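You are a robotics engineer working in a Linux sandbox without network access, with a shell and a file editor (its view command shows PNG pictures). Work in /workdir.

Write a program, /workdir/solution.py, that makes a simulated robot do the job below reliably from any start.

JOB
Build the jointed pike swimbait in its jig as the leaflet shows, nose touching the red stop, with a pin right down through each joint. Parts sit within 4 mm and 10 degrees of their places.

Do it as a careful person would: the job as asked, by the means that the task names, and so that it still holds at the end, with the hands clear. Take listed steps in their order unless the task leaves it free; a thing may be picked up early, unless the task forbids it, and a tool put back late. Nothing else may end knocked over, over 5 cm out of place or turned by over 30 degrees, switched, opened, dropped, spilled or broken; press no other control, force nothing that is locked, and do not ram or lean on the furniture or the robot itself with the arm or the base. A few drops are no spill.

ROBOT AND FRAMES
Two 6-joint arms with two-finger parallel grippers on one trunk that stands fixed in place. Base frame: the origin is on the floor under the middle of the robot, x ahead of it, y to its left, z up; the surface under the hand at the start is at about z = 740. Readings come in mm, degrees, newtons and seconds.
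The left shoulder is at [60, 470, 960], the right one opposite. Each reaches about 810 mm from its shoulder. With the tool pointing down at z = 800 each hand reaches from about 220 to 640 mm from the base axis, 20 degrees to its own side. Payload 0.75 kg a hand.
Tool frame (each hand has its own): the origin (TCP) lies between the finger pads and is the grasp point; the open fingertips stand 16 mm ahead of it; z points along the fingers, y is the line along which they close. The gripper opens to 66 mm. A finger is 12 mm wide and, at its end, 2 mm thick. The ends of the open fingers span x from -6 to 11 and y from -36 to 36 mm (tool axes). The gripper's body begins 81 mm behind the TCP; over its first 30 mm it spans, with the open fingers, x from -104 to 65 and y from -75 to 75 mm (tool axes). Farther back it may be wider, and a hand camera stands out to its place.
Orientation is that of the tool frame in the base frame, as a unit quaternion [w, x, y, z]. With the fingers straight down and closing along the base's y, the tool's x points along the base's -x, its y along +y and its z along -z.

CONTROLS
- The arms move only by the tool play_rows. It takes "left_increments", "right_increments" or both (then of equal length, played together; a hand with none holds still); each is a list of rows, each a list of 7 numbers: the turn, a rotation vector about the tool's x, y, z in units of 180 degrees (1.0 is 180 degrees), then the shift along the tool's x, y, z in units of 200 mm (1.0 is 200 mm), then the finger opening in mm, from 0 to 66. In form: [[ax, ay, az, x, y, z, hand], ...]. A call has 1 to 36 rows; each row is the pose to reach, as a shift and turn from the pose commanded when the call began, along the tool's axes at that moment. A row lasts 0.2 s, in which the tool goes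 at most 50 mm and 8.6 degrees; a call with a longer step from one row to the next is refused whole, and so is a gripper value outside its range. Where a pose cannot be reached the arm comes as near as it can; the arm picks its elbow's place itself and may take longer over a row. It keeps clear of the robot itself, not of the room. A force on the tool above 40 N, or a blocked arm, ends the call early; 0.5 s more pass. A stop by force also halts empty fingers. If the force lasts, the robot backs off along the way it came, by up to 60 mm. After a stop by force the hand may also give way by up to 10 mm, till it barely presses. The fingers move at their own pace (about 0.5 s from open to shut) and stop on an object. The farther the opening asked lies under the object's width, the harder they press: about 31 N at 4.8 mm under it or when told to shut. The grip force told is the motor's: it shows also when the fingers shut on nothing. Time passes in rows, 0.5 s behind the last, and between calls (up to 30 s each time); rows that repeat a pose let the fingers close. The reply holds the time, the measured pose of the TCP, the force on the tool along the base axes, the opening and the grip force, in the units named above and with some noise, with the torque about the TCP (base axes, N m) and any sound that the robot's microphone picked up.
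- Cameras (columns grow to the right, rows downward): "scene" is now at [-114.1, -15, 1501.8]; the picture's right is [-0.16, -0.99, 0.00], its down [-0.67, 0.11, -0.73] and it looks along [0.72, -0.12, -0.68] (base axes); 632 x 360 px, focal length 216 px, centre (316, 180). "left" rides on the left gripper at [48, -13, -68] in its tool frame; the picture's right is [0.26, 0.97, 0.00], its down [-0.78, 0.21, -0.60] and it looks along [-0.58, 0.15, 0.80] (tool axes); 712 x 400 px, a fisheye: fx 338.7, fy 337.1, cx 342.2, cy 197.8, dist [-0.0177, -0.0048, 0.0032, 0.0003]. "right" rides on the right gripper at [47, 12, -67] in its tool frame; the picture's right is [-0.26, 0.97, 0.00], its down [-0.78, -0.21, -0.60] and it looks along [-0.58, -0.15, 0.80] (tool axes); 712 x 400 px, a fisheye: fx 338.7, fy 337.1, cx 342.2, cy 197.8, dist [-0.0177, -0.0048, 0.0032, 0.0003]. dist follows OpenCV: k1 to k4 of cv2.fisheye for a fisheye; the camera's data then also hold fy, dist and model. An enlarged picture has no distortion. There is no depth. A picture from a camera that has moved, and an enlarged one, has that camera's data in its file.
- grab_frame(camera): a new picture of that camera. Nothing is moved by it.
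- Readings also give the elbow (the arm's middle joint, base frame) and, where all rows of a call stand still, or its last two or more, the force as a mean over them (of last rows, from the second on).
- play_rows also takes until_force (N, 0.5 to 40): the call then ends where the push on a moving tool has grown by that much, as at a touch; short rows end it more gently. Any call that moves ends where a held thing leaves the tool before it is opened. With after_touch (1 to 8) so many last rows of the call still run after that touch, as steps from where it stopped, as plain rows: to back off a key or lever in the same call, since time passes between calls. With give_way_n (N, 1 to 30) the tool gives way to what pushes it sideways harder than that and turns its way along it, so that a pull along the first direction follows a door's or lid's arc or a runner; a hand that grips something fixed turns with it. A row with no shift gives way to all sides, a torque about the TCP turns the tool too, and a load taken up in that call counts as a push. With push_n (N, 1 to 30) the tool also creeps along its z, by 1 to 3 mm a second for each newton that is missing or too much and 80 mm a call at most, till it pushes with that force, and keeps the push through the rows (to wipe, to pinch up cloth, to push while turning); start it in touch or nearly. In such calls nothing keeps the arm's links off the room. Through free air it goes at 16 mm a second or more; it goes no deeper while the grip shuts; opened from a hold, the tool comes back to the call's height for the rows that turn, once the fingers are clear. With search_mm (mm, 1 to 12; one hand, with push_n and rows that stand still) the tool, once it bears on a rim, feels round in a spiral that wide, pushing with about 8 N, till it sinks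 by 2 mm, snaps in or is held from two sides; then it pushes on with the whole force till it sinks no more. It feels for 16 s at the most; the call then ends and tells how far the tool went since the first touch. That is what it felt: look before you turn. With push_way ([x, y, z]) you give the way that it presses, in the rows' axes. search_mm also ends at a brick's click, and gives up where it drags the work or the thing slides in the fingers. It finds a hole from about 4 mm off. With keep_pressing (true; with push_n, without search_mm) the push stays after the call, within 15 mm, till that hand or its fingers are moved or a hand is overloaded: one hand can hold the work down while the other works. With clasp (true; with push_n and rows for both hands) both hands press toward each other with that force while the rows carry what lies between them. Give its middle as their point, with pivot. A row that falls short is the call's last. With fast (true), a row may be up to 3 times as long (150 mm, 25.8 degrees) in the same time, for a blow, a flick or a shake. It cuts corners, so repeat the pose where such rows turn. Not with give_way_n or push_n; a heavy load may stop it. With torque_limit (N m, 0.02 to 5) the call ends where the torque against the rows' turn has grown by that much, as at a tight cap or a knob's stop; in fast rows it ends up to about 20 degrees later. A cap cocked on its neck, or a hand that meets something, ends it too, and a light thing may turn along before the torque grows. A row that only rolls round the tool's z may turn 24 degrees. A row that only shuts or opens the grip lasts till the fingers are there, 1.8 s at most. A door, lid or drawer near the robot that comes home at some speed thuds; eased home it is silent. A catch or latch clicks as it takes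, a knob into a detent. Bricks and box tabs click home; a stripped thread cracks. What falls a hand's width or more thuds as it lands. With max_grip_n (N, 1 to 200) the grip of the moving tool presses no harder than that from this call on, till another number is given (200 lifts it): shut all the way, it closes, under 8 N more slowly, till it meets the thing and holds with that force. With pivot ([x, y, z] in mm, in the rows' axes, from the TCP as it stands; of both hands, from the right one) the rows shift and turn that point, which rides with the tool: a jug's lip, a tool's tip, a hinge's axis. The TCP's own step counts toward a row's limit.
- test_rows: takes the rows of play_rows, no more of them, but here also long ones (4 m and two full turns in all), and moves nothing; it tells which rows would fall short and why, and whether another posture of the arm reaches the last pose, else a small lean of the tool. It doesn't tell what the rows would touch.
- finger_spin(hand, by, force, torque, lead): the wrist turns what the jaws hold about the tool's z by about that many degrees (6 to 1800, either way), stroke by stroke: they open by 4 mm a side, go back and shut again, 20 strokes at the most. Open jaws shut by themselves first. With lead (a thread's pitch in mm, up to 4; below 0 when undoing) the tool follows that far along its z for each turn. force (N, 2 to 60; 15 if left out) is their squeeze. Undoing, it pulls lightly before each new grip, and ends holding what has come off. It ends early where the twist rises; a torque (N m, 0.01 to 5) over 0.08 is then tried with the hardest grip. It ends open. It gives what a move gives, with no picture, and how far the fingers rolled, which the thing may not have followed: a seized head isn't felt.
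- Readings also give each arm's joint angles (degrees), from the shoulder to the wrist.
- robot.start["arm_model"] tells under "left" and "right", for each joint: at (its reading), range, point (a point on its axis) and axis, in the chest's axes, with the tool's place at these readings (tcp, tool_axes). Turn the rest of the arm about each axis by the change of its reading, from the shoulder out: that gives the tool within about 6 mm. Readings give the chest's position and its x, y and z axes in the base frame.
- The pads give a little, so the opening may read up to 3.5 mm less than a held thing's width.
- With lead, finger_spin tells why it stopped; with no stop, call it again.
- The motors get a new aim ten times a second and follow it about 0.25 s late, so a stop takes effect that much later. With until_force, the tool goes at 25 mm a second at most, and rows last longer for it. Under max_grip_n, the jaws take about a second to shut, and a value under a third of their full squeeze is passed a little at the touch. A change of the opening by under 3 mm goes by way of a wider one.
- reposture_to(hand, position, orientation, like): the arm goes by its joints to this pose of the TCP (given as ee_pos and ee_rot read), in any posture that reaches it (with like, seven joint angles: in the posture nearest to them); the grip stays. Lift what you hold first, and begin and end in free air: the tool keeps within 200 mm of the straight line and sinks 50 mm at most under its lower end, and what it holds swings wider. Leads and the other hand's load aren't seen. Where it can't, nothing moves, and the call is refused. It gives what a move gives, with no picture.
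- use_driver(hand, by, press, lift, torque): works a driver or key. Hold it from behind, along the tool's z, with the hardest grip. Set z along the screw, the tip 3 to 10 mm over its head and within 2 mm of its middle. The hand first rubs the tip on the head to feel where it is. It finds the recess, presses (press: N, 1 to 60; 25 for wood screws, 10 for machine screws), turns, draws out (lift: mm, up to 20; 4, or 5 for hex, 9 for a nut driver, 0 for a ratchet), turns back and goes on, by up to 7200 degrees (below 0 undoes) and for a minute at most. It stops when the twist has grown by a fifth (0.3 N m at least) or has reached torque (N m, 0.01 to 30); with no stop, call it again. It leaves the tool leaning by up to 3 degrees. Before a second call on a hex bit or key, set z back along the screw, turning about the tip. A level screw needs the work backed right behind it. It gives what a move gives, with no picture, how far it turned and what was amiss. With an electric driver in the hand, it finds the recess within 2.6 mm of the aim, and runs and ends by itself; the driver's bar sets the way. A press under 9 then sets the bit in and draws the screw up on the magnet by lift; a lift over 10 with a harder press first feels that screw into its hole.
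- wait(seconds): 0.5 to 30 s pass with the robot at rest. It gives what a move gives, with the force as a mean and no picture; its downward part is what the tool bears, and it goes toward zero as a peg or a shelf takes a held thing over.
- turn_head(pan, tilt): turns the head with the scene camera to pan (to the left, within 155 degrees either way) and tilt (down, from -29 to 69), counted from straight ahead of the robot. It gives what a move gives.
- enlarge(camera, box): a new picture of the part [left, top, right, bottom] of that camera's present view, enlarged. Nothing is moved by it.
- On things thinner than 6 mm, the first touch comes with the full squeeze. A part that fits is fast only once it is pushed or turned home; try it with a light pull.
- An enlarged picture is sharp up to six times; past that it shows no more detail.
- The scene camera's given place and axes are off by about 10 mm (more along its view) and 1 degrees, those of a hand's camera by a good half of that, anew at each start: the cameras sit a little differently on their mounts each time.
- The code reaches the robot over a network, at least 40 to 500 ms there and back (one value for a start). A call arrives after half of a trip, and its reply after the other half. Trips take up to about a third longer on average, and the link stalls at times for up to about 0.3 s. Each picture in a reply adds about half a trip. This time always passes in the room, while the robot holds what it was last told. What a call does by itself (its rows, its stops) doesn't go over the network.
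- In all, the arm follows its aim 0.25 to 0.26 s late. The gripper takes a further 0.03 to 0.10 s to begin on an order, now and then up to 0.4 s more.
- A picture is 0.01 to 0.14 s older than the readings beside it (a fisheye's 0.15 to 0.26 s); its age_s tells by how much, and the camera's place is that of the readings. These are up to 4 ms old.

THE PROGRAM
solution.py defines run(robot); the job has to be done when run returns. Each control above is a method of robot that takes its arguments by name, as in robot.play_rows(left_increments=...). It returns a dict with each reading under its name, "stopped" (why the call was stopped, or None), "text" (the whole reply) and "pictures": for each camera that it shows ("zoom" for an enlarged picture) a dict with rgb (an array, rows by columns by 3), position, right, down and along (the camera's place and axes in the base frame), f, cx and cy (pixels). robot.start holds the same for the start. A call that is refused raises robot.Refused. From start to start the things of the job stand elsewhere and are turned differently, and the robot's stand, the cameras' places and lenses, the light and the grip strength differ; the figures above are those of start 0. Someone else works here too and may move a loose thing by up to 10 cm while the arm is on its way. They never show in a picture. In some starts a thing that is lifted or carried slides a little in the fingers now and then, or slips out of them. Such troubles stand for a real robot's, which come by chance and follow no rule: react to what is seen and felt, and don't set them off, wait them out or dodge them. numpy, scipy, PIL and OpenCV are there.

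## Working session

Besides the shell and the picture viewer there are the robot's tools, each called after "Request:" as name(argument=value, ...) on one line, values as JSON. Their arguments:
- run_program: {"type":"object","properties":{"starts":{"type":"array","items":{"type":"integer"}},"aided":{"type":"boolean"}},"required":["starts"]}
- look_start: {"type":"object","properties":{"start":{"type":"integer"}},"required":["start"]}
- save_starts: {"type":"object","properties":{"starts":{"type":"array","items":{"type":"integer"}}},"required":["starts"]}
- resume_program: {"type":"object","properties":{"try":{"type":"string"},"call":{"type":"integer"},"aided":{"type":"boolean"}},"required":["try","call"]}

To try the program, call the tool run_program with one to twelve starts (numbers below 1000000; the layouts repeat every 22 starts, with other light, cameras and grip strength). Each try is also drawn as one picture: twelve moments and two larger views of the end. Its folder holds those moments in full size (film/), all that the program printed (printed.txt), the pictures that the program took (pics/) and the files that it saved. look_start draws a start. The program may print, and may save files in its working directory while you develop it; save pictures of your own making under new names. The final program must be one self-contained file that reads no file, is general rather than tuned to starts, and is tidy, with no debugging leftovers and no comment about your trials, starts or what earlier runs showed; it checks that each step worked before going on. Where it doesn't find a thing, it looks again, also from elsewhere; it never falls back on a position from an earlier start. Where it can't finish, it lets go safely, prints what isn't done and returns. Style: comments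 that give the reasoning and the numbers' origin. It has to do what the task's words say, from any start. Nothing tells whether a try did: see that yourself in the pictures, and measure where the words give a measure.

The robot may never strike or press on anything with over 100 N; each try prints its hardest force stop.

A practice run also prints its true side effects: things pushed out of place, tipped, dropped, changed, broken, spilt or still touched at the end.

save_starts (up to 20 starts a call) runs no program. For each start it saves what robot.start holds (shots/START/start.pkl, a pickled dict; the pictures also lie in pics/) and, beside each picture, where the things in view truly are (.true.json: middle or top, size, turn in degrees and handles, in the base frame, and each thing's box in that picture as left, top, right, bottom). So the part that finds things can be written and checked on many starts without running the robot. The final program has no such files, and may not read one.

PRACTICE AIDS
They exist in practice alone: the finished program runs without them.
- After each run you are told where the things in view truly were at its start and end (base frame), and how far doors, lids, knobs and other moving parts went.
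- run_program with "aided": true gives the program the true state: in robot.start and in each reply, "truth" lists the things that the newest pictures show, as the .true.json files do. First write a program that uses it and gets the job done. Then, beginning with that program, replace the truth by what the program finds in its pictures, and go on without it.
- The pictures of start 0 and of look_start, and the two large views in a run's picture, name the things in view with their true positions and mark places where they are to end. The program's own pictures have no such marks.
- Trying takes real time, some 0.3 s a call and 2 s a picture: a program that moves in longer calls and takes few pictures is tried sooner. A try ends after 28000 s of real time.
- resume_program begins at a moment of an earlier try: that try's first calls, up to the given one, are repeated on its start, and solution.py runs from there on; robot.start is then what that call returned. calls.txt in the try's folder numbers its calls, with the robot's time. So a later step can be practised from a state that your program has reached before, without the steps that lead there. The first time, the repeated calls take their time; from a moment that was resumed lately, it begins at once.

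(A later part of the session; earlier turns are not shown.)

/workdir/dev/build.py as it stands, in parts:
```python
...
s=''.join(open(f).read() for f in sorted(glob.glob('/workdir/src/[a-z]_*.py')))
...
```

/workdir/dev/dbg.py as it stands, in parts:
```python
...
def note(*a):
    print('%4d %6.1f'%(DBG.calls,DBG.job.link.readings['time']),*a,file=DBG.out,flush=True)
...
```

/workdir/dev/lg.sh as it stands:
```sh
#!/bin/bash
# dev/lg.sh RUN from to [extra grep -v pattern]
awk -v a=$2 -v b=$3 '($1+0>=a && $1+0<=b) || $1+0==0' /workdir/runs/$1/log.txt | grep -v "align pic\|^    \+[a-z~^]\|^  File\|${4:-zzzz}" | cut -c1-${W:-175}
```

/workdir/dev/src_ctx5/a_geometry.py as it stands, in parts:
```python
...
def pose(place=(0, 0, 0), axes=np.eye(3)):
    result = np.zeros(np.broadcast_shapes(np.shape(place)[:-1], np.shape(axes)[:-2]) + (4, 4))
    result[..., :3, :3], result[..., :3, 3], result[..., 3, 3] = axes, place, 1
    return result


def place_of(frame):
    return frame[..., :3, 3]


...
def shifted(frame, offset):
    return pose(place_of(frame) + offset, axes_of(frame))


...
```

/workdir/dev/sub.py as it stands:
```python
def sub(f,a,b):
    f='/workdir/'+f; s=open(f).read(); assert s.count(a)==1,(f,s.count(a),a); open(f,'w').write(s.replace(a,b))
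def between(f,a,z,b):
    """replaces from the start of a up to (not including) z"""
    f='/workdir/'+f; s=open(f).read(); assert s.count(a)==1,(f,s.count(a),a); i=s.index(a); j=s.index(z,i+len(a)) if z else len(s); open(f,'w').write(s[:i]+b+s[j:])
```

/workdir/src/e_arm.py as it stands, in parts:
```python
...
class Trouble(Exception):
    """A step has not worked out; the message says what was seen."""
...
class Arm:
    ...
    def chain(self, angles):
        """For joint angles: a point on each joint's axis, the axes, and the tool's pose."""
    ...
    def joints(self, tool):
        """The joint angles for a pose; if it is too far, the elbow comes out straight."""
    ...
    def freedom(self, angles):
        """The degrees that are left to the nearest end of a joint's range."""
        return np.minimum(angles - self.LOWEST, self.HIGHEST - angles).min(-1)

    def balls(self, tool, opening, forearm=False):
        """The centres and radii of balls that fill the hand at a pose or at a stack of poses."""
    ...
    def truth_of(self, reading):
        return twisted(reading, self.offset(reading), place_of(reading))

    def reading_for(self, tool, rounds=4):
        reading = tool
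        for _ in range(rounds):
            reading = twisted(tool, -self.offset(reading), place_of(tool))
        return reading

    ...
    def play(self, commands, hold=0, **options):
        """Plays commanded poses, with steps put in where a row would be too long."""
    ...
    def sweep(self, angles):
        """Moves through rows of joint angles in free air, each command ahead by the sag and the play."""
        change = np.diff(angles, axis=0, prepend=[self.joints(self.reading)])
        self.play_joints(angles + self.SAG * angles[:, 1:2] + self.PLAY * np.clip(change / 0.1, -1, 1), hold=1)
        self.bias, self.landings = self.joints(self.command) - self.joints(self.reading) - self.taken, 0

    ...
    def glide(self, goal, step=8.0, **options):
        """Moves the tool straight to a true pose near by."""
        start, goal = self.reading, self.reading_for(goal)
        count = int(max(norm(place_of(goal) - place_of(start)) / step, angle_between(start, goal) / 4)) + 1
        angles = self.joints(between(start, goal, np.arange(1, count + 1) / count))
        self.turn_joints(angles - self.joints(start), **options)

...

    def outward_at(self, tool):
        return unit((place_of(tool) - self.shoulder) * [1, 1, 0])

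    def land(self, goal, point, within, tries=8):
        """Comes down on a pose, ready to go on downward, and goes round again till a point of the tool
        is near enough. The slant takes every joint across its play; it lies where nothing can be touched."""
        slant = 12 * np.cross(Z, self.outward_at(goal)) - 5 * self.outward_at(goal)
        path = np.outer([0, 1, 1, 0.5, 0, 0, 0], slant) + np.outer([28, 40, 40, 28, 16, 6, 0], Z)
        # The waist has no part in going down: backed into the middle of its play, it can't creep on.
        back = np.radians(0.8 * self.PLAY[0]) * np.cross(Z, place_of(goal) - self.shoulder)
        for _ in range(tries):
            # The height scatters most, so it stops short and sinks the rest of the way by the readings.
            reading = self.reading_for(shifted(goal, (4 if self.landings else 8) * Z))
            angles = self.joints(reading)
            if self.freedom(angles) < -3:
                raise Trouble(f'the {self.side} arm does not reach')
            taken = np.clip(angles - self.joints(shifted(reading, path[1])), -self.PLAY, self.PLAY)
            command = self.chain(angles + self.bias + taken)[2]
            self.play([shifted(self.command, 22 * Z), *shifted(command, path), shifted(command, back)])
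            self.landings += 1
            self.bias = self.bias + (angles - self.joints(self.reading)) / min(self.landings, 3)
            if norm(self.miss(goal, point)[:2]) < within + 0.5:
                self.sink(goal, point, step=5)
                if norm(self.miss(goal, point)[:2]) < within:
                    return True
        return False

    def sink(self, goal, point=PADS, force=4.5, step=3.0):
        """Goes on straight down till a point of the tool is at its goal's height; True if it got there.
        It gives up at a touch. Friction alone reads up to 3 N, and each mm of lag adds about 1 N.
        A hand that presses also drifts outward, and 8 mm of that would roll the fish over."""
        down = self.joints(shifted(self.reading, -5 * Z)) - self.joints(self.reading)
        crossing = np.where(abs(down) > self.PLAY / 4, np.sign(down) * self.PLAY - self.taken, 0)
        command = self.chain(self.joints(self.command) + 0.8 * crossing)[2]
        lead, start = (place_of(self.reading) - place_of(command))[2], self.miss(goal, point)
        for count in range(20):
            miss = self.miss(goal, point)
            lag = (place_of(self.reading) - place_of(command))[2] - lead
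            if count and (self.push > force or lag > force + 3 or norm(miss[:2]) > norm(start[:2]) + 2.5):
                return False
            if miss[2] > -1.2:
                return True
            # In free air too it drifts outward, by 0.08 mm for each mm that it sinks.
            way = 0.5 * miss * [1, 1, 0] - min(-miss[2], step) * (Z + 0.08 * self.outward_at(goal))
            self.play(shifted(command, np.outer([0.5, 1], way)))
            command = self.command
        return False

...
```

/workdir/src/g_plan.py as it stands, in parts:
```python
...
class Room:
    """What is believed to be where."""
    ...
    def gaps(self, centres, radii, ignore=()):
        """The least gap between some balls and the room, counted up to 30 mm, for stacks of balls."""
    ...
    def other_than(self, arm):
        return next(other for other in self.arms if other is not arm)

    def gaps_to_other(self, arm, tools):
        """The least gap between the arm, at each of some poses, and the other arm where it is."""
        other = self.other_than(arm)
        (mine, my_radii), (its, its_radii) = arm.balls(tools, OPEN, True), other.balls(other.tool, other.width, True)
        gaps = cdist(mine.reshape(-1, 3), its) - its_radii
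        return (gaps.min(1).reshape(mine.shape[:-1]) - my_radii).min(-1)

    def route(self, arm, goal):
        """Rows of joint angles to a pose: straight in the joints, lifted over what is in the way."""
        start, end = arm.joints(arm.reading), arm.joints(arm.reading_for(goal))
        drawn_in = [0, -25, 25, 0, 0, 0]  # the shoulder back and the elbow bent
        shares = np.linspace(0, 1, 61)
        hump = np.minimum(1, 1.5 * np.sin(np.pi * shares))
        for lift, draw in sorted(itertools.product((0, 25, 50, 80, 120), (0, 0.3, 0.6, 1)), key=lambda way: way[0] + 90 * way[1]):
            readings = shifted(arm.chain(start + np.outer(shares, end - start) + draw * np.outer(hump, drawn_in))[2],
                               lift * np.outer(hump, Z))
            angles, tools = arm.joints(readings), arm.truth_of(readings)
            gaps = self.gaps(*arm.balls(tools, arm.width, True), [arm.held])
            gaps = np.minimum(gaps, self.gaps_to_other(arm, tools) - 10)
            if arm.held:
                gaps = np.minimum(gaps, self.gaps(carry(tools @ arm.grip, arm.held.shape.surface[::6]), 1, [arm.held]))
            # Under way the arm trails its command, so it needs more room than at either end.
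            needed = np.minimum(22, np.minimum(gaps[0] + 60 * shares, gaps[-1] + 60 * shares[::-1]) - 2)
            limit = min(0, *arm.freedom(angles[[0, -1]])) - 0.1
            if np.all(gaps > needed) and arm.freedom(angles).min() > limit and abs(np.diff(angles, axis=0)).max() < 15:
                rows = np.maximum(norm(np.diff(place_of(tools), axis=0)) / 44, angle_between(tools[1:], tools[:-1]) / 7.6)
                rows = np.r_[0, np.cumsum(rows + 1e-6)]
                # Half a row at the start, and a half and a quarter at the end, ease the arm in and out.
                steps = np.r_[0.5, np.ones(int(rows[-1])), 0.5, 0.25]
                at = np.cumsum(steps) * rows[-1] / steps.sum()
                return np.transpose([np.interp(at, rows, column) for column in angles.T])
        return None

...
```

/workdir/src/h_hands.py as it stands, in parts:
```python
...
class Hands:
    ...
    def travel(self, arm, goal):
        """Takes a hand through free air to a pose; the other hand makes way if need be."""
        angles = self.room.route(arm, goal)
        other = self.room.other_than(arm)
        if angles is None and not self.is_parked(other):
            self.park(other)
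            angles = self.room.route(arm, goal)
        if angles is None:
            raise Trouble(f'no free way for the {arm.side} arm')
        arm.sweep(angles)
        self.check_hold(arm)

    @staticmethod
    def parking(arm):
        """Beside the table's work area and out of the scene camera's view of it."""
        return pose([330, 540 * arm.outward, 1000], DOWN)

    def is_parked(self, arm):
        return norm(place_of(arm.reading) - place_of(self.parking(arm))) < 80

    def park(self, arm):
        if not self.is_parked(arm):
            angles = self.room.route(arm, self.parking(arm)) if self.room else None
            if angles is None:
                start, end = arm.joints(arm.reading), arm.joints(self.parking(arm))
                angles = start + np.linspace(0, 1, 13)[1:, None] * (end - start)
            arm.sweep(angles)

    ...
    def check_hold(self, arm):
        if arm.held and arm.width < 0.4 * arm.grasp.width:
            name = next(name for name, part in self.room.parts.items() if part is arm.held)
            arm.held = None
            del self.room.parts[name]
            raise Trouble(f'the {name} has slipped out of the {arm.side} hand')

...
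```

```bash
cd /workdir && W=230 dev/lg.sh 027_start26 325 430 "glide"; echo; W=230 dev/lg.sh 027_start30 455 530 "glide"
```

```text
 326  489.0 grip tail fin pics [71, 72] 0.64 moved (tool axes) [ 0.1 -0.  -0.3  0.4  0.1  0.3]
 326  489.0 SIGHT tail fin True [71, 72] tip [-0.4  0.2  2.9] axis [ 0.3 -0.2] host [158.3  -0.3  -0. ] r[ 0.5 -0.1  0.1] ['0.63', '0.71', '0.74', '0.74']
 329  494.1 sink r True 3 miss [0.2 0.7 0. ] F[0.9 0.  1.3] w2.7 g33
 335  500.5 sink r False 6 miss [0.1 0.7 2. ] F[-1.5 -3.4  8. ] w2.7 g33
 337  502.7 fingers r F[ 1.2  1.5 -0.2] w19.8 g0
 339  504.4 review [73] 0.85 [37.2 -0.5 21.8] [93.7  0.8 22.2] [141.6  -1.3  22.9] [186.5  -0.3  21.5] nose 0.4
 339  504.4 PROUD tail fin 2.4 [73] 0.79 [205.8  -3.4  24.2] r[1.7 3.8 3.4]
 339  504.4 PRESS tail fin
 339  504.4 TROUBLE no hand can get at the tail fin in the jig
 339  504.4 === CHECKPOINT dorsal fin real 860 cpu 47
 339  504.4 TRUTH head [38.  0. 21.] y0 t0; chest seg [93.  0. 22.] y0 t0; belly seg [141.  -1.  22.] y0 t0; tail segm [186.   0.  21.] y0 t1; tail fin [233.   0.  24.] y-1 t6; hinge pin [69.  0. 25.] y-13 t0; hinge pin [118.   0.
 339  504.4 take dorsal fin left at [ 4.  0. 10.] tilt 47 camera down
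 340  509.2 travel l [194.8 107.5  81.3] r[  6.8 134.2  16.5] miss [0.7 1.4 1.8] q [-31.  60.  42. -43.  50.  82.] F[-7.2  4.5  0.9] w66.2 g0
 342  511.1 settle l True 1 miss [ 0.6  0.1 -0.2] F[ 1.  -0.4  2. ] w19.2 g0
 343  511.1 track dorsal fin pics [75] 0.84 [197.1 115.2   7.2] r[-0.7 -0.2  0.2] moved [ 0.3  0.4  0.2 -0.2  0.7  0.2]
 346  514.6 settle l True 3 miss [0.8 0.4 0.2] F[-3.8  2.3  1.7] w19.2 g0
 350  518.9 sink l True 4 miss [-0.6 -0.  -1.1] F[ 2.3 -1.5  1. ] w19.2 g0
 351  520.1 fingers l F[ 1.7 -0.5  4.4] w3.0 g33
 354  523.7 draw_out True 3 F[ 1.7 -1.1 -2.5] w2.9 g33
 356  527.5 travel l [183.3   0.5 115.2] r[  1.5 134.4  -2. ] miss [0.8 1.4 1. ] q [-33.  42.  71. -51.  53.  82.] F[-3.2  3.2  1.2] w2.9 g34
 358  530.4 land l False 1 miss [ 1.1 -3.   4.2] F[-1.  -0.4  2.3] w2.9 g33
 362  534.5 grip dorsal fin pics [78, 79] 0.65 moved (tool axes) [-1.7  0.3  0.1  1.1 -0.1  0.3]
 362  534.5 SIGHT dorsal fin True [78, 79] tip [ 1.3 -3.1 14.7] axis [0.1 2.1] host [158.3   1.    0.2] r[ 0.3  0.2 -0.8] ['0.57', '0.81', '0.68', '0.81']
 365  543.0 sink l True 1 miss [-0.5 -0.4  1. ] F[ 0.5 -0.8  1.5] w2.9 g33
 365  543.0 land l True 3 miss [-0.5 -0.4  1. ] F[ 0.5 -0.8  1.5] w2.9 g33
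 367  543.0 grip dorsal fin pics [80, 81] 0.68 moved (tool axes) [-0.4 -0.   0.   0.   0.6  0.3]
 367  543.0 SIGHT dorsal fin True [80, 81] tip [-0.5 -0.2  3.5] axis [ 0.7 -0.6] host [157.8   0.9   0.4] r[ 0.   0.6 -0.7] ['0.61', '0.83', '0.66', '0.81']
 370  548.2 sink l True 3 miss [-1.3 -0.6 -0.3] F[-2.   0.   1.7] w2.9 g33
 373  551.4 sink l False 3 miss [0.7 1.1 3.9] F[-5.1  2.8  7.9] w2.9 g33
 375  553.5 fingers l F[-0.2 -0.6 -0.7] w20.0 g0
 377  555.1 review [82] 0.78 [37.2 -0.5 21.8] [92.4  0.4 22.3] [140.9  -1.   23. ] [186.9   0.8  21.5] nose 0.4
 377  555.1 PROUD dorsal fin 1.6 [82] 0.82 [187.9   0.4  43.3] r[0.7 1.3 1.3]
 377  555.1 === CHECKPOINT finish
 386  569.2 review [84, 85, 87, 88] 0.74 [37.  -0.  21.7] [92.8  0.  22.7] [140.6  -0.6  22.8] [186.9   0.9  21.5] nose 0.2
 386  569.2 TRUTH head [38.  0. 21.] y0 t0; chest seg [93.  0. 22.] y0 t0; belly seg [141.  -1.  22.] y0 t0; tail segm [186.   1.  21.] y1 t1; tail fin [234.   1.  24.] y0 t6; dorsal fi [189.   1.  46.] y1 t1; hinge pin [69.  0. 2
 386  569.2 PROUD pin 1 -0.4 [84, 85, 87, 88] 0.78 [67.6  0.5 46. ] r[-1.4  0.6 -0.1]
 386  569.2 PROUD pin 2 -0.0 [84, 85, 87, 88] 0.76 [117.4  -0.1  46.4] r[0.2 0.1 0.1]
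 386  569.2 PROUD pin 3 0.0 [84, 85, 87, 88] 0.78 [163.2  -0.3  46.8] r[-1.1  1.3 -0.3]
 386  569.2 PROUD tail fin 0.8 [84, 85, 87, 88] 0.72 [206.7   0.9  22.4] r[-0.1  2.4  0.1]
 386  569.2 PROUD dorsal fin -0.1 [84, 85, 87, 88] 0.74 [187.9   1.   41.6] r[1.  1.  0.1]
 386  569.2 TRUE_UP belly {'centred': True}
 388  582.6 take belly left at [30.  0. 22.] tilt 20 camera up
 389  586.5 travel l [136.   -0.5  86.8] r[176.8  -0.4  31. ] miss [1.  0.3 0.3] q [ -36.   43.   66.  -19.   61. -121.] F[-5.1  4.   0.1] w65.3 g0
 390  586.5 track belly pics [89] 0.66 [112.   -0.4   0.8] r[-0.8  0.5 -0.8] moved [ 0.1 -0.1  0.2  0.4  0.3 -0.4]
 391  588.6 settle l True 1 miss [ 2.3 -0.5  0.2] F[0.8 0.6 1.7] w43.6 g0
 392  588.6 track belly pics [90] 0.72 [111.6  -0.6   1.3] r[-1.   1.2 -0.9] moved [-0.1  0.1  0.3  0.6  0.2 -0.1]
 395  592.4 settle l True 3 miss [ 0.8 -0.7 -0.5] F[ 0.3 -0.9  1.9] w43.6 g0
 397  594.6 sink l True 2 miss [-0.5 -2.9 -2.6] F[-5.5  2.5  1. ] w43.6 g0
 399  596.5 settle l True 2 miss [0.3 0.  1.3] F[ 5.5 -4.8 -1.8] w43.6 g0
 402  599.8 sink l True 3 miss [-0.6 -0.8 -1.9] F[-1.8  1.   1.4] w43.6 g0
 403  602.6 fingers l F[-3.4  2.1  0.7] w26.4 g4
 409  608.2 fingers l F[ 0.2 -1.8 -0.8] w43.7 g0
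 411  609.8 track belly pics [91] 0.65 [112.8  -1.2   0.1] r[-0.6  0.1  0.3] moved [-0.8 -2.2  0.   0.1  0.6  0.3]
 411  609.8 review [91] 0.62 [37.  -0.1 21.7] [92.9 -0.5 22.7] [141.3  -1.2  22.4] [186.8  -0.7  21.5] nose 0.2
 411  609.8 HOME belly misfit 0.9 [0.1 0.3 0.4] r[ 0.4  0.5 -0.4] [61.7  0.5  0.4] r[ 0.9  0.4 -1.1] [112.7  -1.9   0.1] r[-1.3  0.1  0.5] [158.6  -0.8   0.4] r[0.5 0.4 0.7]
 419  620.9 review [93, 94, 96, 97] 0.78 [37.2 -0.5 21.7] [93.1 -1.  22.8] [141.1  -1.   22.7] [186.6   0.2  21.4] nose 0.4
 419  620.9 TRUTH head [38. -1. 21.] y-1 t0; chest seg [93. -1. 22.] y-1 t0; belly seg [141.  -1.  22.] y0 t0; tail segm [186.   0.  21.] y4 t1; tail fin [234.   2.  24.] y1 t6; dorsal fi [189.   0.  46.] y4 t1; hinge pin [69. -1.
 419  620.9 PROUD pin 1 0.2 [93, 94, 96, 97] 0.69 [67.8 -0.4 46.7] r[-1.   0.8 -0.5]
 419  620.9 PROUD pin 2 -0.2 [93, 94, 96, 97] 0.76 [117.3  -1.7  46.4] r[ 0.8 -0.7 -0.6]
 419  620.9 PROUD pin 3 -0.3 [93, 94, 96, 97] 0.73 [163.2  -0.2  46.4] r[-1.7  0.4  0.4]
 419  620.9 PROUD tail fin -0.5 [93, 94, 96, 97] 0.76 [205.8   2.1  21. ] r[2.5 0.3 0.8]
 419  620.9 PROUD dorsal fin 0.3 [93, 94, 96, 97] 0.74 [187.5   0.2  42. ] r[-0.4  0.8  3.4]
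 421  635.9 === CHECKPOINT end
 421  635.9 TRUTH head [38. -1. 21.] y-1 t0; chest seg [93. -1. 22.] y-1 t0; belly seg [141.  -1.  22.] y0 t0; tail segm [186.   0.  21.] y4 t1; tail fin [234.   2.  24.] y1 t6; dorsal fi [189.   0.  46.] y4 t1; hinge pin [69. -1.
 421  635.9 real 1082 s, 98 pictures

 455  675.6 sink r True 1 miss [-0.1 -0.2 -0.4] F[-0.4 -0.5  1. ] w3.1 g33
 455  675.6 land r True 7 miss [-0.1 -0.2 -0.4] F[-0.4 -0.5  1. ] w3.1 g33
 457  675.6 grip dorsal fin pics [89, 90] 0.66 moved (tool axes) [-0.5  0.1 -0.7  0.1  0.  -0.8]
 457  675.6 SIGHT dorsal fin True [89, 90] tip [-0.3 -0.3  3.3] axis [ 0.4 -0.7] host [158.3   2.5   0.4] r[-0.2  0.3  3.7] ['0.63', '0.76', '0.74', '0.76']
 460  680.6 sink r True 3 miss [ 0.4 -1.8 -1.1] F[-3.6 -2.4  1.8] w3.1 g33
 463  683.6 sink r False 3 miss [-1.   0.8  5.3] F[-6.3 -3.9  9.3] w3.1 g33
 465  685.6 fingers r F[5.  2.5 0.2] w19.8 g0
 467  687.3 review [91] 0.84 [37.7 -1.5 22.2] [93.4 -0.6 22.7] [141.3   0.4  23.1] [186.3   3.7  21.6] nose 0.8
 467  687.3 PROUD dorsal fin 0.7 [91] 0.83 [186.6   3.5  42.6] r[-1.2  1.9  2.1]
 467  687.3 === CHECKPOINT finish
 475  696.0 review [93, 94, 96, 97] 0.78 [37.6 -1.7 22. ] [93.6 -1.1 23. ] [141.1   0.7  23.2] [186.1   3.9  21.6] nose 0.8
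 475  696.0 TRUTH head [38. -1. 21.] y1 t0; chest seg [93. -1. 22.] y1 t0; belly seg [140.   1.  22.] y2 t0; tail segm [185.   4.  21.] y2 t1; tail fin [232.   6.  24.] y3 t6; dorsal fi [187.   4.  46.] y3 t1; hinge pin [68. -1. 2
 475  696.0 PROUD pin 1 0.2 [93, 94, 96, 97] 0.71 [68.4 -1.2 46.9] r[0.4 1.1 1.3]
 475  696.0 PROUD pin 2 -0.1 [93, 94, 96, 97] 0.75 [118.5  -0.2  46.7] r[-0.4  1.1  1.8]
 475  696.0 PROUD pin 3 -0.1 [93, 94, 96, 97] 0.74 [163.2   2.   47. ] r[-1.   0.2  2.3]
 475  696.0 PROUD tail fin 1.6 [93, 94, 96, 97] 0.67 [205.7   4.1  23.3] r[0.8 3.1 3.8]
 475  696.0 PROUD dorsal fin 1.4 [93, 94, 96, 97] 0.72 [186.2   3.3  43.2] r[0.5 1.  2.9]
 475  696.0 TRUE_UP tail {'centred': True}
 477  709.1 take tail right at [27.  0. 22.] tilt 20 camera up
 477  709.1 TROUBLE no free way for the right arm
 478  711.2 === CHECKPOINT finish
 486  718.7 review [99, 100, 102, 103] 0.84 [37.5 -1.6 21.9] [93.4 -1.  23.1] [140.9   0.7  23.1] [186.1   4.1  21.6] nose 0.7
 486  718.7 TRUTH head [38. -1. 21.] y1 t0; chest seg [93. -1. 22.] y1 t0; belly seg [140.   1.  22.] y2 t0; tail segm [185.   4.  21.] y2 t1; tail fin [232.   6.  24.] y3 t6; dorsal fi [187.   4.  46.] y3 t1; hinge pin [68. -1. 2
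 486  718.7 PROUD pin 1 0.2 [99, 100, 102, 103] 0.73 [68.  -1.1 46.9] r[0.1 0.6 1.2]
 486  718.7 PROUD pin 2 -0.2 [99, 100, 102, 103] 0.76 [118.2  -0.2  46.7] r[-0.5  0.7  1.7]
 486  718.7 PROUD pin 3 -0.0 [99, 100, 102, 103] 0.75 [163.1   2.1  47.1] r[-1.   0.3  2.5]
 486  718.7 PROUD tail fin 0.9 [99, 100, 102, 103] 0.67 [205.7   4.5  22.6] r[0.4 2.5 3.5]
 486  718.7 PROUD dorsal fin 1.5 [99, 100, 102, 103] 0.79 [186.3   3.6  43.2] r[1.1 1.  3.1]
 486  718.7 TRUE_UP tail {'centred': True}
 487  729.3 take tail right at [27.  0. 22.] tilt 21 camera up
 488  734.0 travel r [191.3   4.2  86.7] r[   2.9 -159.4   -0.1] miss [-2.   0.3  1.1] q [ 37.  47.  58.  21.  65. 117.] F[-5.1 -4.2  1. ] w65.6 g0
 489  734.0 track tail pics [104] 0.62 [157.1   2.2   0.8] r[-0.5  1.3  3. ] moved [-0.2  0.5 -0.2  0.8  0.9  0.9]
 490  735.9 settle r True 1 miss [-0.1 -1.1 -0.7] F[ 0.4 -0.1  1.2] w38.7 g0
 491  735.9 track tail pics [105] 0.64 [158.2   1.5  -0.4] r[-1.6 -0.1  3. ] moved [-0.4 -0.6 -0.5 -1.4  1.1  0. ]
 496  741.2 settle r True 5 miss [ 0.  -0.2  0.6] F[-4.9 -4.1  1. ] w38.7 g0
 499  744.3 sink r True 3 miss [-0.1  0.2 -1.2] F[0.6 0.9 2.2] w38.7 g0
 500  746.3 fingers r F[-3.1 -1.9  1.8] w23.3 g4
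 506  751.8 fingers r F[-2.5 -0.7 -1.1] w39.1 g0
 508  753.4 track tail pics [106] 0.55 [158.3  -1.9   0.1] r[-0.7  0.1  4.4] moved [ 0.5 -1.4  0.   0.1  0.7  4.3]
 508  753.4 review [106] 0.57 [33.5 -1.6 21.9] [89.4 -1.  23.1] [141.1  -0.2  23.1] [186.1   0.5  21.3] nose -3.3
 508  753.4 HOME tail misfit 0.5 [-3.4 -2.4  0.6] r[0.1 0.4 1.2] [58.3 -1.8  0.7] r[0.4 0.2 1.6] [112.6   1.    0.8] r[ 0.6  0.2 -1.8] [158.1  -2.1   0.1] r[-1.1  0.1  4.6]
 516  764.0 review [108, 109, 111, 112] 0.77 [37.  -1.5 21.7] [92.9 -0.7 22.8] [140.8  -0.5  22.9] [186.7   0.4  21.3] nose 0.2
 516  764.0 TRUTH head [38. -1. 21.] y1 t0; chest seg [93. -1. 22.] y1 t0; belly seg [141.  -1.  22.] y-1 t0; tail segm [186.   0.  21.] y5 t1; tail fin [233.   4.  24.] y5 t6; dorsal fi [188.   0.  46.] y5 t1; hinge pin [68. -1. 
 516  764.0 PROUD pin 1 -0.3 [108, 109, 111, 112] 0.77 [67.5 -1.  46.1] r[-0.1  0.6  0.9]
 516  764.0 PROUD pin 2 -0.1 [108, 109, 111, 112] 0.77 [117.6   0.   46.6] r[-0.6  0.6  1. ]
 516  764.0 PROUD pin 3 -0.2 [108, 109, 111, 112] 0.79 [163.1  -1.4  46.6] r[ 0.8  0.7 -1.6]
 516  764.0 PROUD tail fin 1.0 [108, 109, 111, 112] 0.72 [206.2   1.9  22.5] r[-0.5  2.3  4.9]
 516  764.0 PROUD dorsal fin 1.0 [108, 109, 111, 112] 0.73 [187.    0.3  42.5] r[-0.   1.2  5.6]
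 519  781.0 === CHECKPOINT end
 519  781.0 TRUTH head [38. -1. 21.] y1 t0; chest seg [93. -1. 22.] y1 t0; belly seg [141.  -1.  22.] y-1 t0; tail segm [186.   0.  21.] y5 t1; tail fin [233.   4.  24.] y5 t6; dorsal fi [188.   0.  46.] y5 t1; hinge pin [68. -1. 
 519  781.0 real 1288 s, 113 pictures
```

```bash
cd /workdir && cat dev/mock.py | head -90; nproc; grep -h SIGHT runs/027_*/log.txt | sed 's/.*SIGHT//' | awk '{print $1,$2,$3,$(NF-3),$(NF-1)}' | tr -d "[',]" | awk '{printf "%s/%s ", $(NF-1), $NF}' | fold -w 200
```

```text
"""python3 dev/mock.py starts... : runs solution.py (dbg build) on a kinematic mock with vision stubbed"""
import sys,os,pickle,json,time
src=open('/workdir/solution.py').read()
exec(compile(src,'solution.py','exec'))
def truth(s):
    th={}
    for c in ['scene','left','right']:
        for t in json.load(open(f'/workdir/shots/{s}/pics/000_{c}.true.json'))['things']: th[t['name']]=t
    return th
class Mock:
    Refused=RuntimeError
    def __init__(m,s):
        m.start=pickle.load(open(f'/workdir/shots/{s}/start.pkl','rb')); m.r={k:v for k,v in m.start.items() if k!='pictures'}; m.cmd={}; m.t=0; m.w=20; m.rng=np.random.default_rng(s)
        for side in('left','right'):
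            w,x,y,z=m.r[side+'_ee_rot']; m.cmd[side]=pose(m.r[side+'_ee_pos'],Rotation.from_quat([x,y,z,w]).as_matrix())
    def reply(m,**k): return dict(m.r,time=m.t,stopped=None,text='',**k)
    def play_rows(m,**k):
        for side in('left','right'):
            rows=k.get(side+'_increments')
            if rows:
                rows=np.array(rows); assert len(rows)<=36 and np.isfinite(rows).all()
                P=m.cmd[side]@pose(rows[:,3:6]*200,spin(rows[:,:3]*np.pi)); Q=np.concatenate([m.cmd[side][None],P])
                assert norm(np.diff(place_of(Q),axis=0)).max()<50 and angle_between(Q[1:],Q[:-1]).max()<8.6
                arm=DBG.job.arms[side=='right']; q=arm.joints(P[-1]); m.cmd[side]=P[-1]
                R=arm.chain(q-arm.SAG*q[1]-arm.taken)[2]; R=shifted(R,m.rng.normal(0,.3,3))
                x,y,z,w=Rotation.from_matrix(axes_of(R)).as_quat(); m.r[side+'_ee_pos']=list(place_of(R)); m.r[side+'_ee_rot']=[w,x,y,z]
                if rows[-1,6]>0: m.r[side+'_width']=rows[-1,6]
                elif m.r[side+'_width']>m.w+8: m.r[side+'_width']=m.w-.7
                m.t+=.2*len(rows)+.7
        return m.reply()
    def turn_head(m,**k): return m.reply()
    def wait(m,**k): return m.reply()
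    def grab_frame(m,camera,box=None):
        p=dict(m.start['pictures'][camera]); p['rgb']=p['rgb'][:8,:8]; return m.reply(pictures={camera:p})
    enlarge=grab_frame
def find_room(self):
    sh={4:50,14:50,8:-50}.get(S,0); b=Thing(BENCH,pose([485,175.5+sh,CHANNEL_Z],turn(Z,-90))); self.room=Room(b,self.arms)
    for k,t in truth(S).items():
        if k.startswith('pike'):
            n=k.split()[1]; ax=turn(Z,t['yaw'])@(turn(X,90) if t['tilt']>60 else np.eye(3))
            self.room.parts[n]=Thing(SHAPES[n],pose(np.array(t['centre'])-ax@SHAPES[n].centre,ax))
    for n,h in HOLDERS.items(): self.room.parts[n]=Thing(SHAPES[kind_of(n)],b.pose@pose(h))
Hands.find_room=find_room; Hands.survey=lambda s,*a,**k:None
def fit(*a,**k): pass
def slide(*a,**k): return np.eye(4),1.0
def match(*a,**k): return .9
View.match=lambda *a,**k:(.9,200)
Arm.find_mount=lambda *a:True
Arm.is_placed=lambda *a:True
Arm.learn=lambda s,v:None
wrap(Hands,'take',lambda s,n,arm,g,*a,**k:setattr(s.link.robot,'w',g.width))
if os.path.exists('/workdir/dev/mock_extra.py'): exec(open('/workdir/dev/mock_extra.py').read())
for S in map(int,sys.argv[1:]):
    os.makedirs(f'/tmp/mock/{S}',exist_ok=True); os.chdir(f'/tmp/mock/{S}'); DBG.calls=0; DBG.pics=[]; DBG.moves=[]; t0=time.time()
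    R=Mock(S); run(R); print('start',S,'built',len(DBG.job.built),'calls',DBG.calls,'sim %.0f'%R.t,'cpu %.0f'%(time.time()-t0),flush=True)
2
0.56/0.85 0.56/0.84 0.55/0.83 0.50/0.82 0.57/0.81 0.58/0.82 0.57/0.83 0.57/0.84 0.58/0.81 0.53/0.80 0.52/0.81 0.59/0.34 0.57/0.37 0.53/0.44 0.52/0.31 0.52/0.21 0.51/0.29 0.52/0.27 0.52/0.25 0.51/0.24 
0.52/0.23 0.50/0.29 0.48/0.27 0.48/0.27 0.49/0.25 0.48/0.30 0.45/0.84 0.46/0.83 0.50/0.87 0.48/0.86 0.48/0.82 0.47/0.82 0.54/0.84 0.59/0.86 0.62/0.76 0.63/0.74 0.57/0.68 0.61/0.66 0.63/0.81 0.63/0.80 
0.67/0.89 0.66/0.89 0.52/0.86 0.56/0.87 0.64/0.77 0.66/0.74 0.60/0.78 0.63/0.72 0.62/0.75 0.63/0.74 
```

```bash
cd /workdir && W=200 dev/lg.sh 027_start22 92 135 "glide\|grip" | head -50; cat dev/sub.py
```

```text
  94  128.1 fingers l F[ 5.1 -4.1 -0.2] w44.4 g0
  96  129.6 track chest pics [23] 0.73 [63.5 -1.6 -0.2] r[ 0.2 -0.2 -0.3] moved [-1.9 -2.4 -0.1 -0.2 -0.2 -0.3]
  96  129.6 review [23] 0.69 [41.2 -1.8 21.5] [94.5 -1.9 22.5] nose 4.3
  96  129.6 HOME chest misfit 2.6 [ 4.2 -1.4  0.3] r[ 0.7  0.7 -0.2] [63.6 -1.6 -0.3] r[ 0.2 -0.3 -0.4]
  96  129.6 TRUE_UP chest {}
  96  129.6 take chest left at [33.  0. 22.] tilt 20 camera up
  98  136.5 travel l [90.3 -1.9 86.3] r[-177.1    0.7  -31.7] miss [ 4.4 -2.   1.9] q [ -37.   44.   65.  -17.   63. -116.] F[ 0.6 -1.3  1.7] w65.9 g0
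  99  136.5 track chest pics [24] 0.58 [63.2 -1.8  0. ] r[-0.   0.2 -0.3] moved [-0.1  0.1  0.   0.5  0.2  0.1]
 100  138.3 settle l True 1 miss [-1.  -0.2 -0.5] F[ 0.  -1.7  2.6] w43.9 g0
 101  138.3 track chest pics [25] 0.68 [63.1 -1.8  0.6] r[-0.4  0.5 -0.6] moved [-0.   0.   0.4  0.3  0.4 -0.3]
 104  141.3 settle l True 3 miss [-0.6 -1.1 -1.9] F[-0.1 -0.8 -2.9] w43.9 g0
 106  143.2 sink l False 2 miss [1.6 3.6 6.8] F[ 0.5 -0.3  1.3] w43.9 g0
 107  143.9 settle l True 1 miss [-0.4  0.4 -2.3] F[ 6.2 -5.  -1.5] w43.9 g0
 110  146.9 sink l True 3 miss [-1.6 -0.6 -1.7] F[-2.9  1.8  1.5] w43.9 g0
 111  149.1 fingers l F[-3.4  2.4  0.5] w27.5 g6
 117  154.1 fingers l F[-0.3  0.5 -1. ] w44.4 g0
 119  155.6 track chest pics [26] 0.63 [62.5 -2.4  0. ] r[-0.4  0.   0.3] moved [-0.7 -1.4  0.   0.   0.4  0.3]
 119  155.6 review [26] 0.62 [37.1 -1.  21.5] [93.4 -2.1 22.6] nose 0.2
 119  155.6 HOME chest misfit 0.6 [ 0.1 -0.1  0.4] r[ 0.1  0.7 -1.4] [62.4 -2.4  0.1] r[-0.4  0.   0.3]
 119  155.6 === CHECKPOINT pin 1 real 239 cpu 14
 119  155.6 TRUTH head [39. -1. 21.] y-2 t0; chest seg [94. -2. 22.] y0 t0;
 119  155.6 take pin 1 right at [ 0.  0. -3.] tilt 50 camera up
 121  162.9 travel r [317.3  64.   81.6] r[-97.5 -97.5 -45.5] miss [-2.  -1.1  0.6] q [ 46.  38.  90. -74.  33. -81.] F[-2.9 -3.6  2.1] w66.1 g0
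 122  162.9 track pin 1 pics [27] 0.69 [315.7  74.1  23.5] r[ 2.6 -2.9  0. ] moved [-0.2  0.5  0.  -2.9 -2.6  0. ]
 123  164.5 settle r True 1 miss [0.1 1.1 1.6] F[-2.6 -1.7  2.1] w22.9 g0
 124  164.5 track pin 1 pics [28] 0.71 [315.6  74.   23.6] r[ 1.6 -3.  -0.2] moved [-0.4  0.1  0.1 -0.1  1.  -0.2]
 125  165.9 settle r True 1 miss [ 0.6 -0.1 -1.2] F[-1.9 -3.   2.1] w22.9 g0
 127  167.8 sink r True 2 miss [-0.4 -0.5 -0.1] F[-2.5 -2.7  1.9] w22.9 g0
 128  168.9 fingers r F[-2.3 -3.8  2.7] w6.5 g25
 132  173.7 draw_out True 4 F[ 3.6  2.7 -3.4] w6.5 g25
def sub(f,a,b):
    f='/workdir/'+f; s=open(f).read(); assert s.count(a)==1,(f,s.count(a),a); open(f,'w').write(s.replace(a,b))
def between(f,a,z,b):
    """replaces from the start of a up to (not including) z"""
    f='/workdir/'+f; s=open(f).read(); assert s.count(a)==1,(f,s.count(a),a); i=s.index(a); j=s.index(z,i+len(a)) if z else len(s); open(f,'w').write(s[:i]+b+s[j:])
```

```bash
cd /workdir && W=190 dev/lg.sh 027_start22 135 175 "glide\|grip" | head -34
```

```text
 136  189.3 travel r [ 77.7  -5.8 107.4] r[ -24.4 -128.8  -11.1] miss [0.9 2.3 2.7] q [ 51.  53.  54.  29.  27. 139.] F[-4.2 -5.3  1.8] w6.5 g25
 138  191.9 land r False 1 miss [-2.7  1.  12.7] F[-0.5 -0.5  2.1] w6.5 g25
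 142  196.4 SIGHT pin 1 True [31, 32] tip [-2.7  1.6 22.9] axis [-0.  -1.7] host [ 0.5 -0.2  0.4] r[-0.   0.5 -1.4] ['0.56', '0.86', '0.85', '0.74']
 143  200.4 sink r True 0 miss [ 1.3 -0.3  1. ] F[-2.4 -3.1  1.4] w6.5 g25
 146  206.1 sink r True 1 miss [ 0.3  0.2 -0.9] F[-3.9 -4.   1.9] w6.5 g26
 146  206.1 land r True 4 miss [ 0.3  0.2 -0.9] F[-3.9 -4.   1.9] w6.5 g26
 148  206.1 SIGHT pin 1 True [33, 34] tip [-1.6  0.3  2.1] axis [0.9 0.8] host [ 2.5 -1.   0.5] r[-0.2  0.5 -0.8] ['0.56', '0.84', '0.84', '0.77']
 150  210.8 sink r True 1 miss [ 0.4  0.8 -0.5] F[-2.5 -1.7  1.9] w6.4 g26
 152  214.3 sink r True 1 miss [0.2 1.3 0.2] F[-2.7 -1.5  1. ] w6.4 g25
 154  217.6 sink r True 1 miss [ 0.   0.9 -0.3] F[-2.6 -1.8  1.1] w6.4 g25
 156  220.9 sink r True 1 miss [ 0.5 -0.2 -0.6] F[-3.8 -3.8  1.3] w6.2 g25
 156  220.9 land r True 8 miss [ 0.5 -0.2 -0.6] F[-3.8 -3.8  1.3] w6.2 g25
 158  220.9 SIGHT pin 1 True [35, 36] tip [-3.5 -0.4  2.2] axis [1.3 1.1] host [ 5.9 -2.1  0.5] r[-0.3  0.6  0.2] ['0.55', '0.81', '0.83', '0.79']
 161  226.6 sink r True 2 miss [-0.7  0.7 -0.4] F[-1.4 -0.9  1. ] w6.2 g25
 164  230.9 sink r True 2 miss [-0.1  1.7  0.5] F[0.1 1.  1.5] w6.2 g25
 168  236.1 sink r True 3 miss [-1.5 -0.4 -0.7] F[0.3 1.2 2.2] w6.2 g25
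 170  239.5 sink r True 1 miss [-0.4 -0.9 -0.1] F[-2.4 -1.8  2.2] w6.2 g25
 172  242.8 sink r True 1 miss [-0.6  0.2  0.5] F[-2.3 -2.1  2.5] w6.2 g25
 172  242.8 land r True 14 miss [-0.6  0.2  0.5] F[-2.3 -2.1  2.5] w6.2 g25
 174  242.8 SIGHT pin 1 True [37, 38] tip [-5.2 -0.1  3.3] axis [-0.   0.6] host [10.9 -2.3  0.5] r[-0.5  0.5  0.2] ['0.50', '0.84', '0.82', '0.79']
```

```bash
cd /workdir && cp -r src dev/src_ctx6 && cat > /tmp/e1.py <<'EOF'
exec(open('/workdir/dev/sub.py').read())
sub('src/e_arm.py','''    def outward_at(self, tool):''','''    def across_play(self, way, share=1.0):
        """The command that takes up the joints' play for going a way, so that the tool sets off straight."""
        change = self.joints(shifted(self.reading, 5 * way)) - self.joints(self.reading)
        crossing = np.where(abs(change) > self.PLAY / 4, np.sign(change) * self.PLAY - self.taken, 0)
        return self.chain(self.joints(self.command) + share * crossing)[2]

    def outward_at(self, tool):''')
sub('src/e_arm.py','''            self.play([shifted(self.command, 22 * Z), *shifted(command, path), shifted(command, back)])''',
'''            self.play([*shifted(self.across_play(Z), np.outer([0, 6, 22], Z)), *shifted(command, path), shifted(command, back)])''')
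between('src/e_arm.py','''        down = self.joints(shifted(self.reading, -5 * Z))''','''        lead, start =''','''        command = self.across_play(-Z, 0.8)
''')
EOF
python3 /tmp/e1.py && python3 dev/build.py dbg.py && cat > dev/mock_extra.py <<'EOF'
_route=Room.route
def route(s,arm,goal,*a,**k):
    r=_route(s,arm,goal,*a,**k)
    if r is None:
        start,end=arm.joints(arm.reading),arm.joints(arm.reading_for(goal)); note('NOROUTE',arm.side,start.round(),end.round())
        shares = np.linspace(0, 1, 61); hump = np.minimum(1, 1.5 * np.sin(np.pi * shares))
        for lift,draw in((0,0),(50,0),(120,0),(50,.6),(120,1)):
            readings = shifted(arm.chain(start + np.outer(shares, end - start) + draw * np.outer(hump, [0,-25,25,0,0,0]))[2], lift * np.outer(hump, Z))
            angles, tools = arm.joints(readings), arm.truth_of(readings)
            g=s.gaps(*arm.balls(tools, arm.width, True), [arm.held]); o=s.gaps_to_other(arm,tools)
            note('    ',lift,draw,'gaps',g[::6].round(),'other %.0f free %.0f step %.0f'%(o.min(),arm.freedom(angles).min(),abs(np.diff(angles,axis=0)).max()))
    return r
Room.route=route
EOF
python3 dev/mock.py 6 && grep -A5 NOROUTE /tmp/mock/6/log.txt | head -14 | cut -c1-200
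```

```text
2155 lines
no free way for the left arm
no free way for the left arm
no free way for the left arm
no free way for the left arm
no free way for the left arm
no free way for the left arm
start 6 built 0 calls 39 sim 79 cpu 10
  37   71.2 NOROUTE left [-39.  24. 123.  80.  47.  44.] [  1.  21. 127. -87.  42. -44.]
  37   71.2      0 0 gaps [ 6. -2. 19. 14.  9.  9. 11. 21. 24.  2. 18.] other 684 free 34 step 3
  37   71.2      50 0 gaps [ 6. 14. 30. 30. 30. 30. 30. 30. 30. 16. 18.] other 684 free 34 step 4
  37   71.2      120 0 gaps [ 6. 30. 30. 30. 30. 30. 30. 30. 30. 30. 18.] other 684 free 34 step 5
  37   71.2      50 0.6 gaps [ 6. 30. 30. 30. 30. 30. 30. 30. 30. 30. 18.] other 684 free 34 step 4
  37   71.2      120 1 gaps [ 6. 30. 30. 30. 30. 30. 30. 30. 30. 30. 18.] other 684 free 34 step 5
--
  38   73.3 NOROUTE left [-40.  16. 122.  72.  49.  56.] [  1.  21. 127. -87.  42. -44.]
  38   73.3      0 0 gaps [30. 20. 30. 30. 30. 30. 28. 30. 24.  1. 21.] other 676 free 34 step 3
  38   73.3      50 0 gaps [30. 30. 30. 30. 30. 30. 30. 30. 30. 18. 21.] other 676 free 34 step 3
  38   73.3      120 0 gaps [30. 30. 30. 30. 30. 30. 30. 30. 30. 30. 21.] other 676 free 34 step 5
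  38   73.3      50 0.6 gaps [30. 30. 30. 30. 30. 30. 30. 30. 30. 30. 21.] other 676 free 34 step 3
  38   73.3      120 1 gaps [30. 30. 30. 30. 30. 30. 30. 30. 30. 30. 21.] other 676 free 34 step 5
--
```

```bash
cd /workdir && cat > /tmp/e2.py <<'EOF'
exec(open('/workdir/dev/sub.py').read())
between('src/g_plan.py','''        for lift, draw in sorted(itertools''','''            angles, tools = arm.joints(readings)''','''        ways = sorted(itertools.product((0, 25, 50, 80, 120), (0, 0.3, 0.6, 1)), key=lambda way: way[0] + 90 * way[1])
        for steepness, (lift, draw) in itertools.product((0, 1), ways):
            # A steep way leaves and arrives straight up and down.
            progress = shares - steepness * np.sin(2 * np.pi * shares) / (2 * np.pi)
            readings = shifted(arm.chain(start + np.outer(progress, end - start) + draw * np.outer(hump, drawn_in))[2],
                               lift * np.outer(hump, Z))
''')
between('src/h_hands.py','''        """Takes a hand through free air to a pose;''','''    @staticmethod
    def parking''','''        """Takes a hand through free air to a pose. If need be the other makes way, and this one goes round."""
        for aside in (None, self.room.other_than(arm), arm):
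            if aside:
                self.park(aside)
            angles = self.room.route(arm, goal)
            if angles is not None:
                arm.sweep(angles)
                return self.check_hold(arm)
        raise Trouble(f'no free way for the {arm.side} arm')

''')
sub('src/h_hands.py','''            if angles is None:
                start, end = arm.joints(arm.reading), arm.joints(self.parking(arm))
''','''            if angles is None:
                if place_of(arm.tool)[2] < 900:  # above that there is nothing on the table
                    arm.glide(shifted(arm.tool, 70 * Z), step=12)
                start, end = arm.joints(arm.reading), arm.joints(self.parking(arm))
''')
EOF
python3 /tmp/e2.py && python3 dev/build.py dbg.py && python3 dev/mock.py 6 && grep -c NOROUTE /tmp/mock/6/log.txt; sed -n 1,200p runs/027_start22/printed.txt | cut -c1-220 | head -30; ls runs/027_start22 | head -20
```

```text
2159 lines
[]
start 6 built 9 calls 370 sim 516 cpu 18
0
the pin 2 doesn't find its hole
no hand can bring the pin 2 to its place
no hand can bring the pin 2 to its place
no hand can bring the pin 2 to its place
no hand can bring the pin 2 to its place
no hand can bring the pin 2 to its place
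calls.txt
film
film.png
log.txt
moves.pkl
pics
pics.pkl
printed.txt
solution.py
state_119.pkl
state_22.pkl
state_234.pkl
state_316.pkl
state_426.pkl
state_427.pkl
state_428.pkl
state_429.pkl
state_430.pkl
state_433.pkl
state_68.pkl
```

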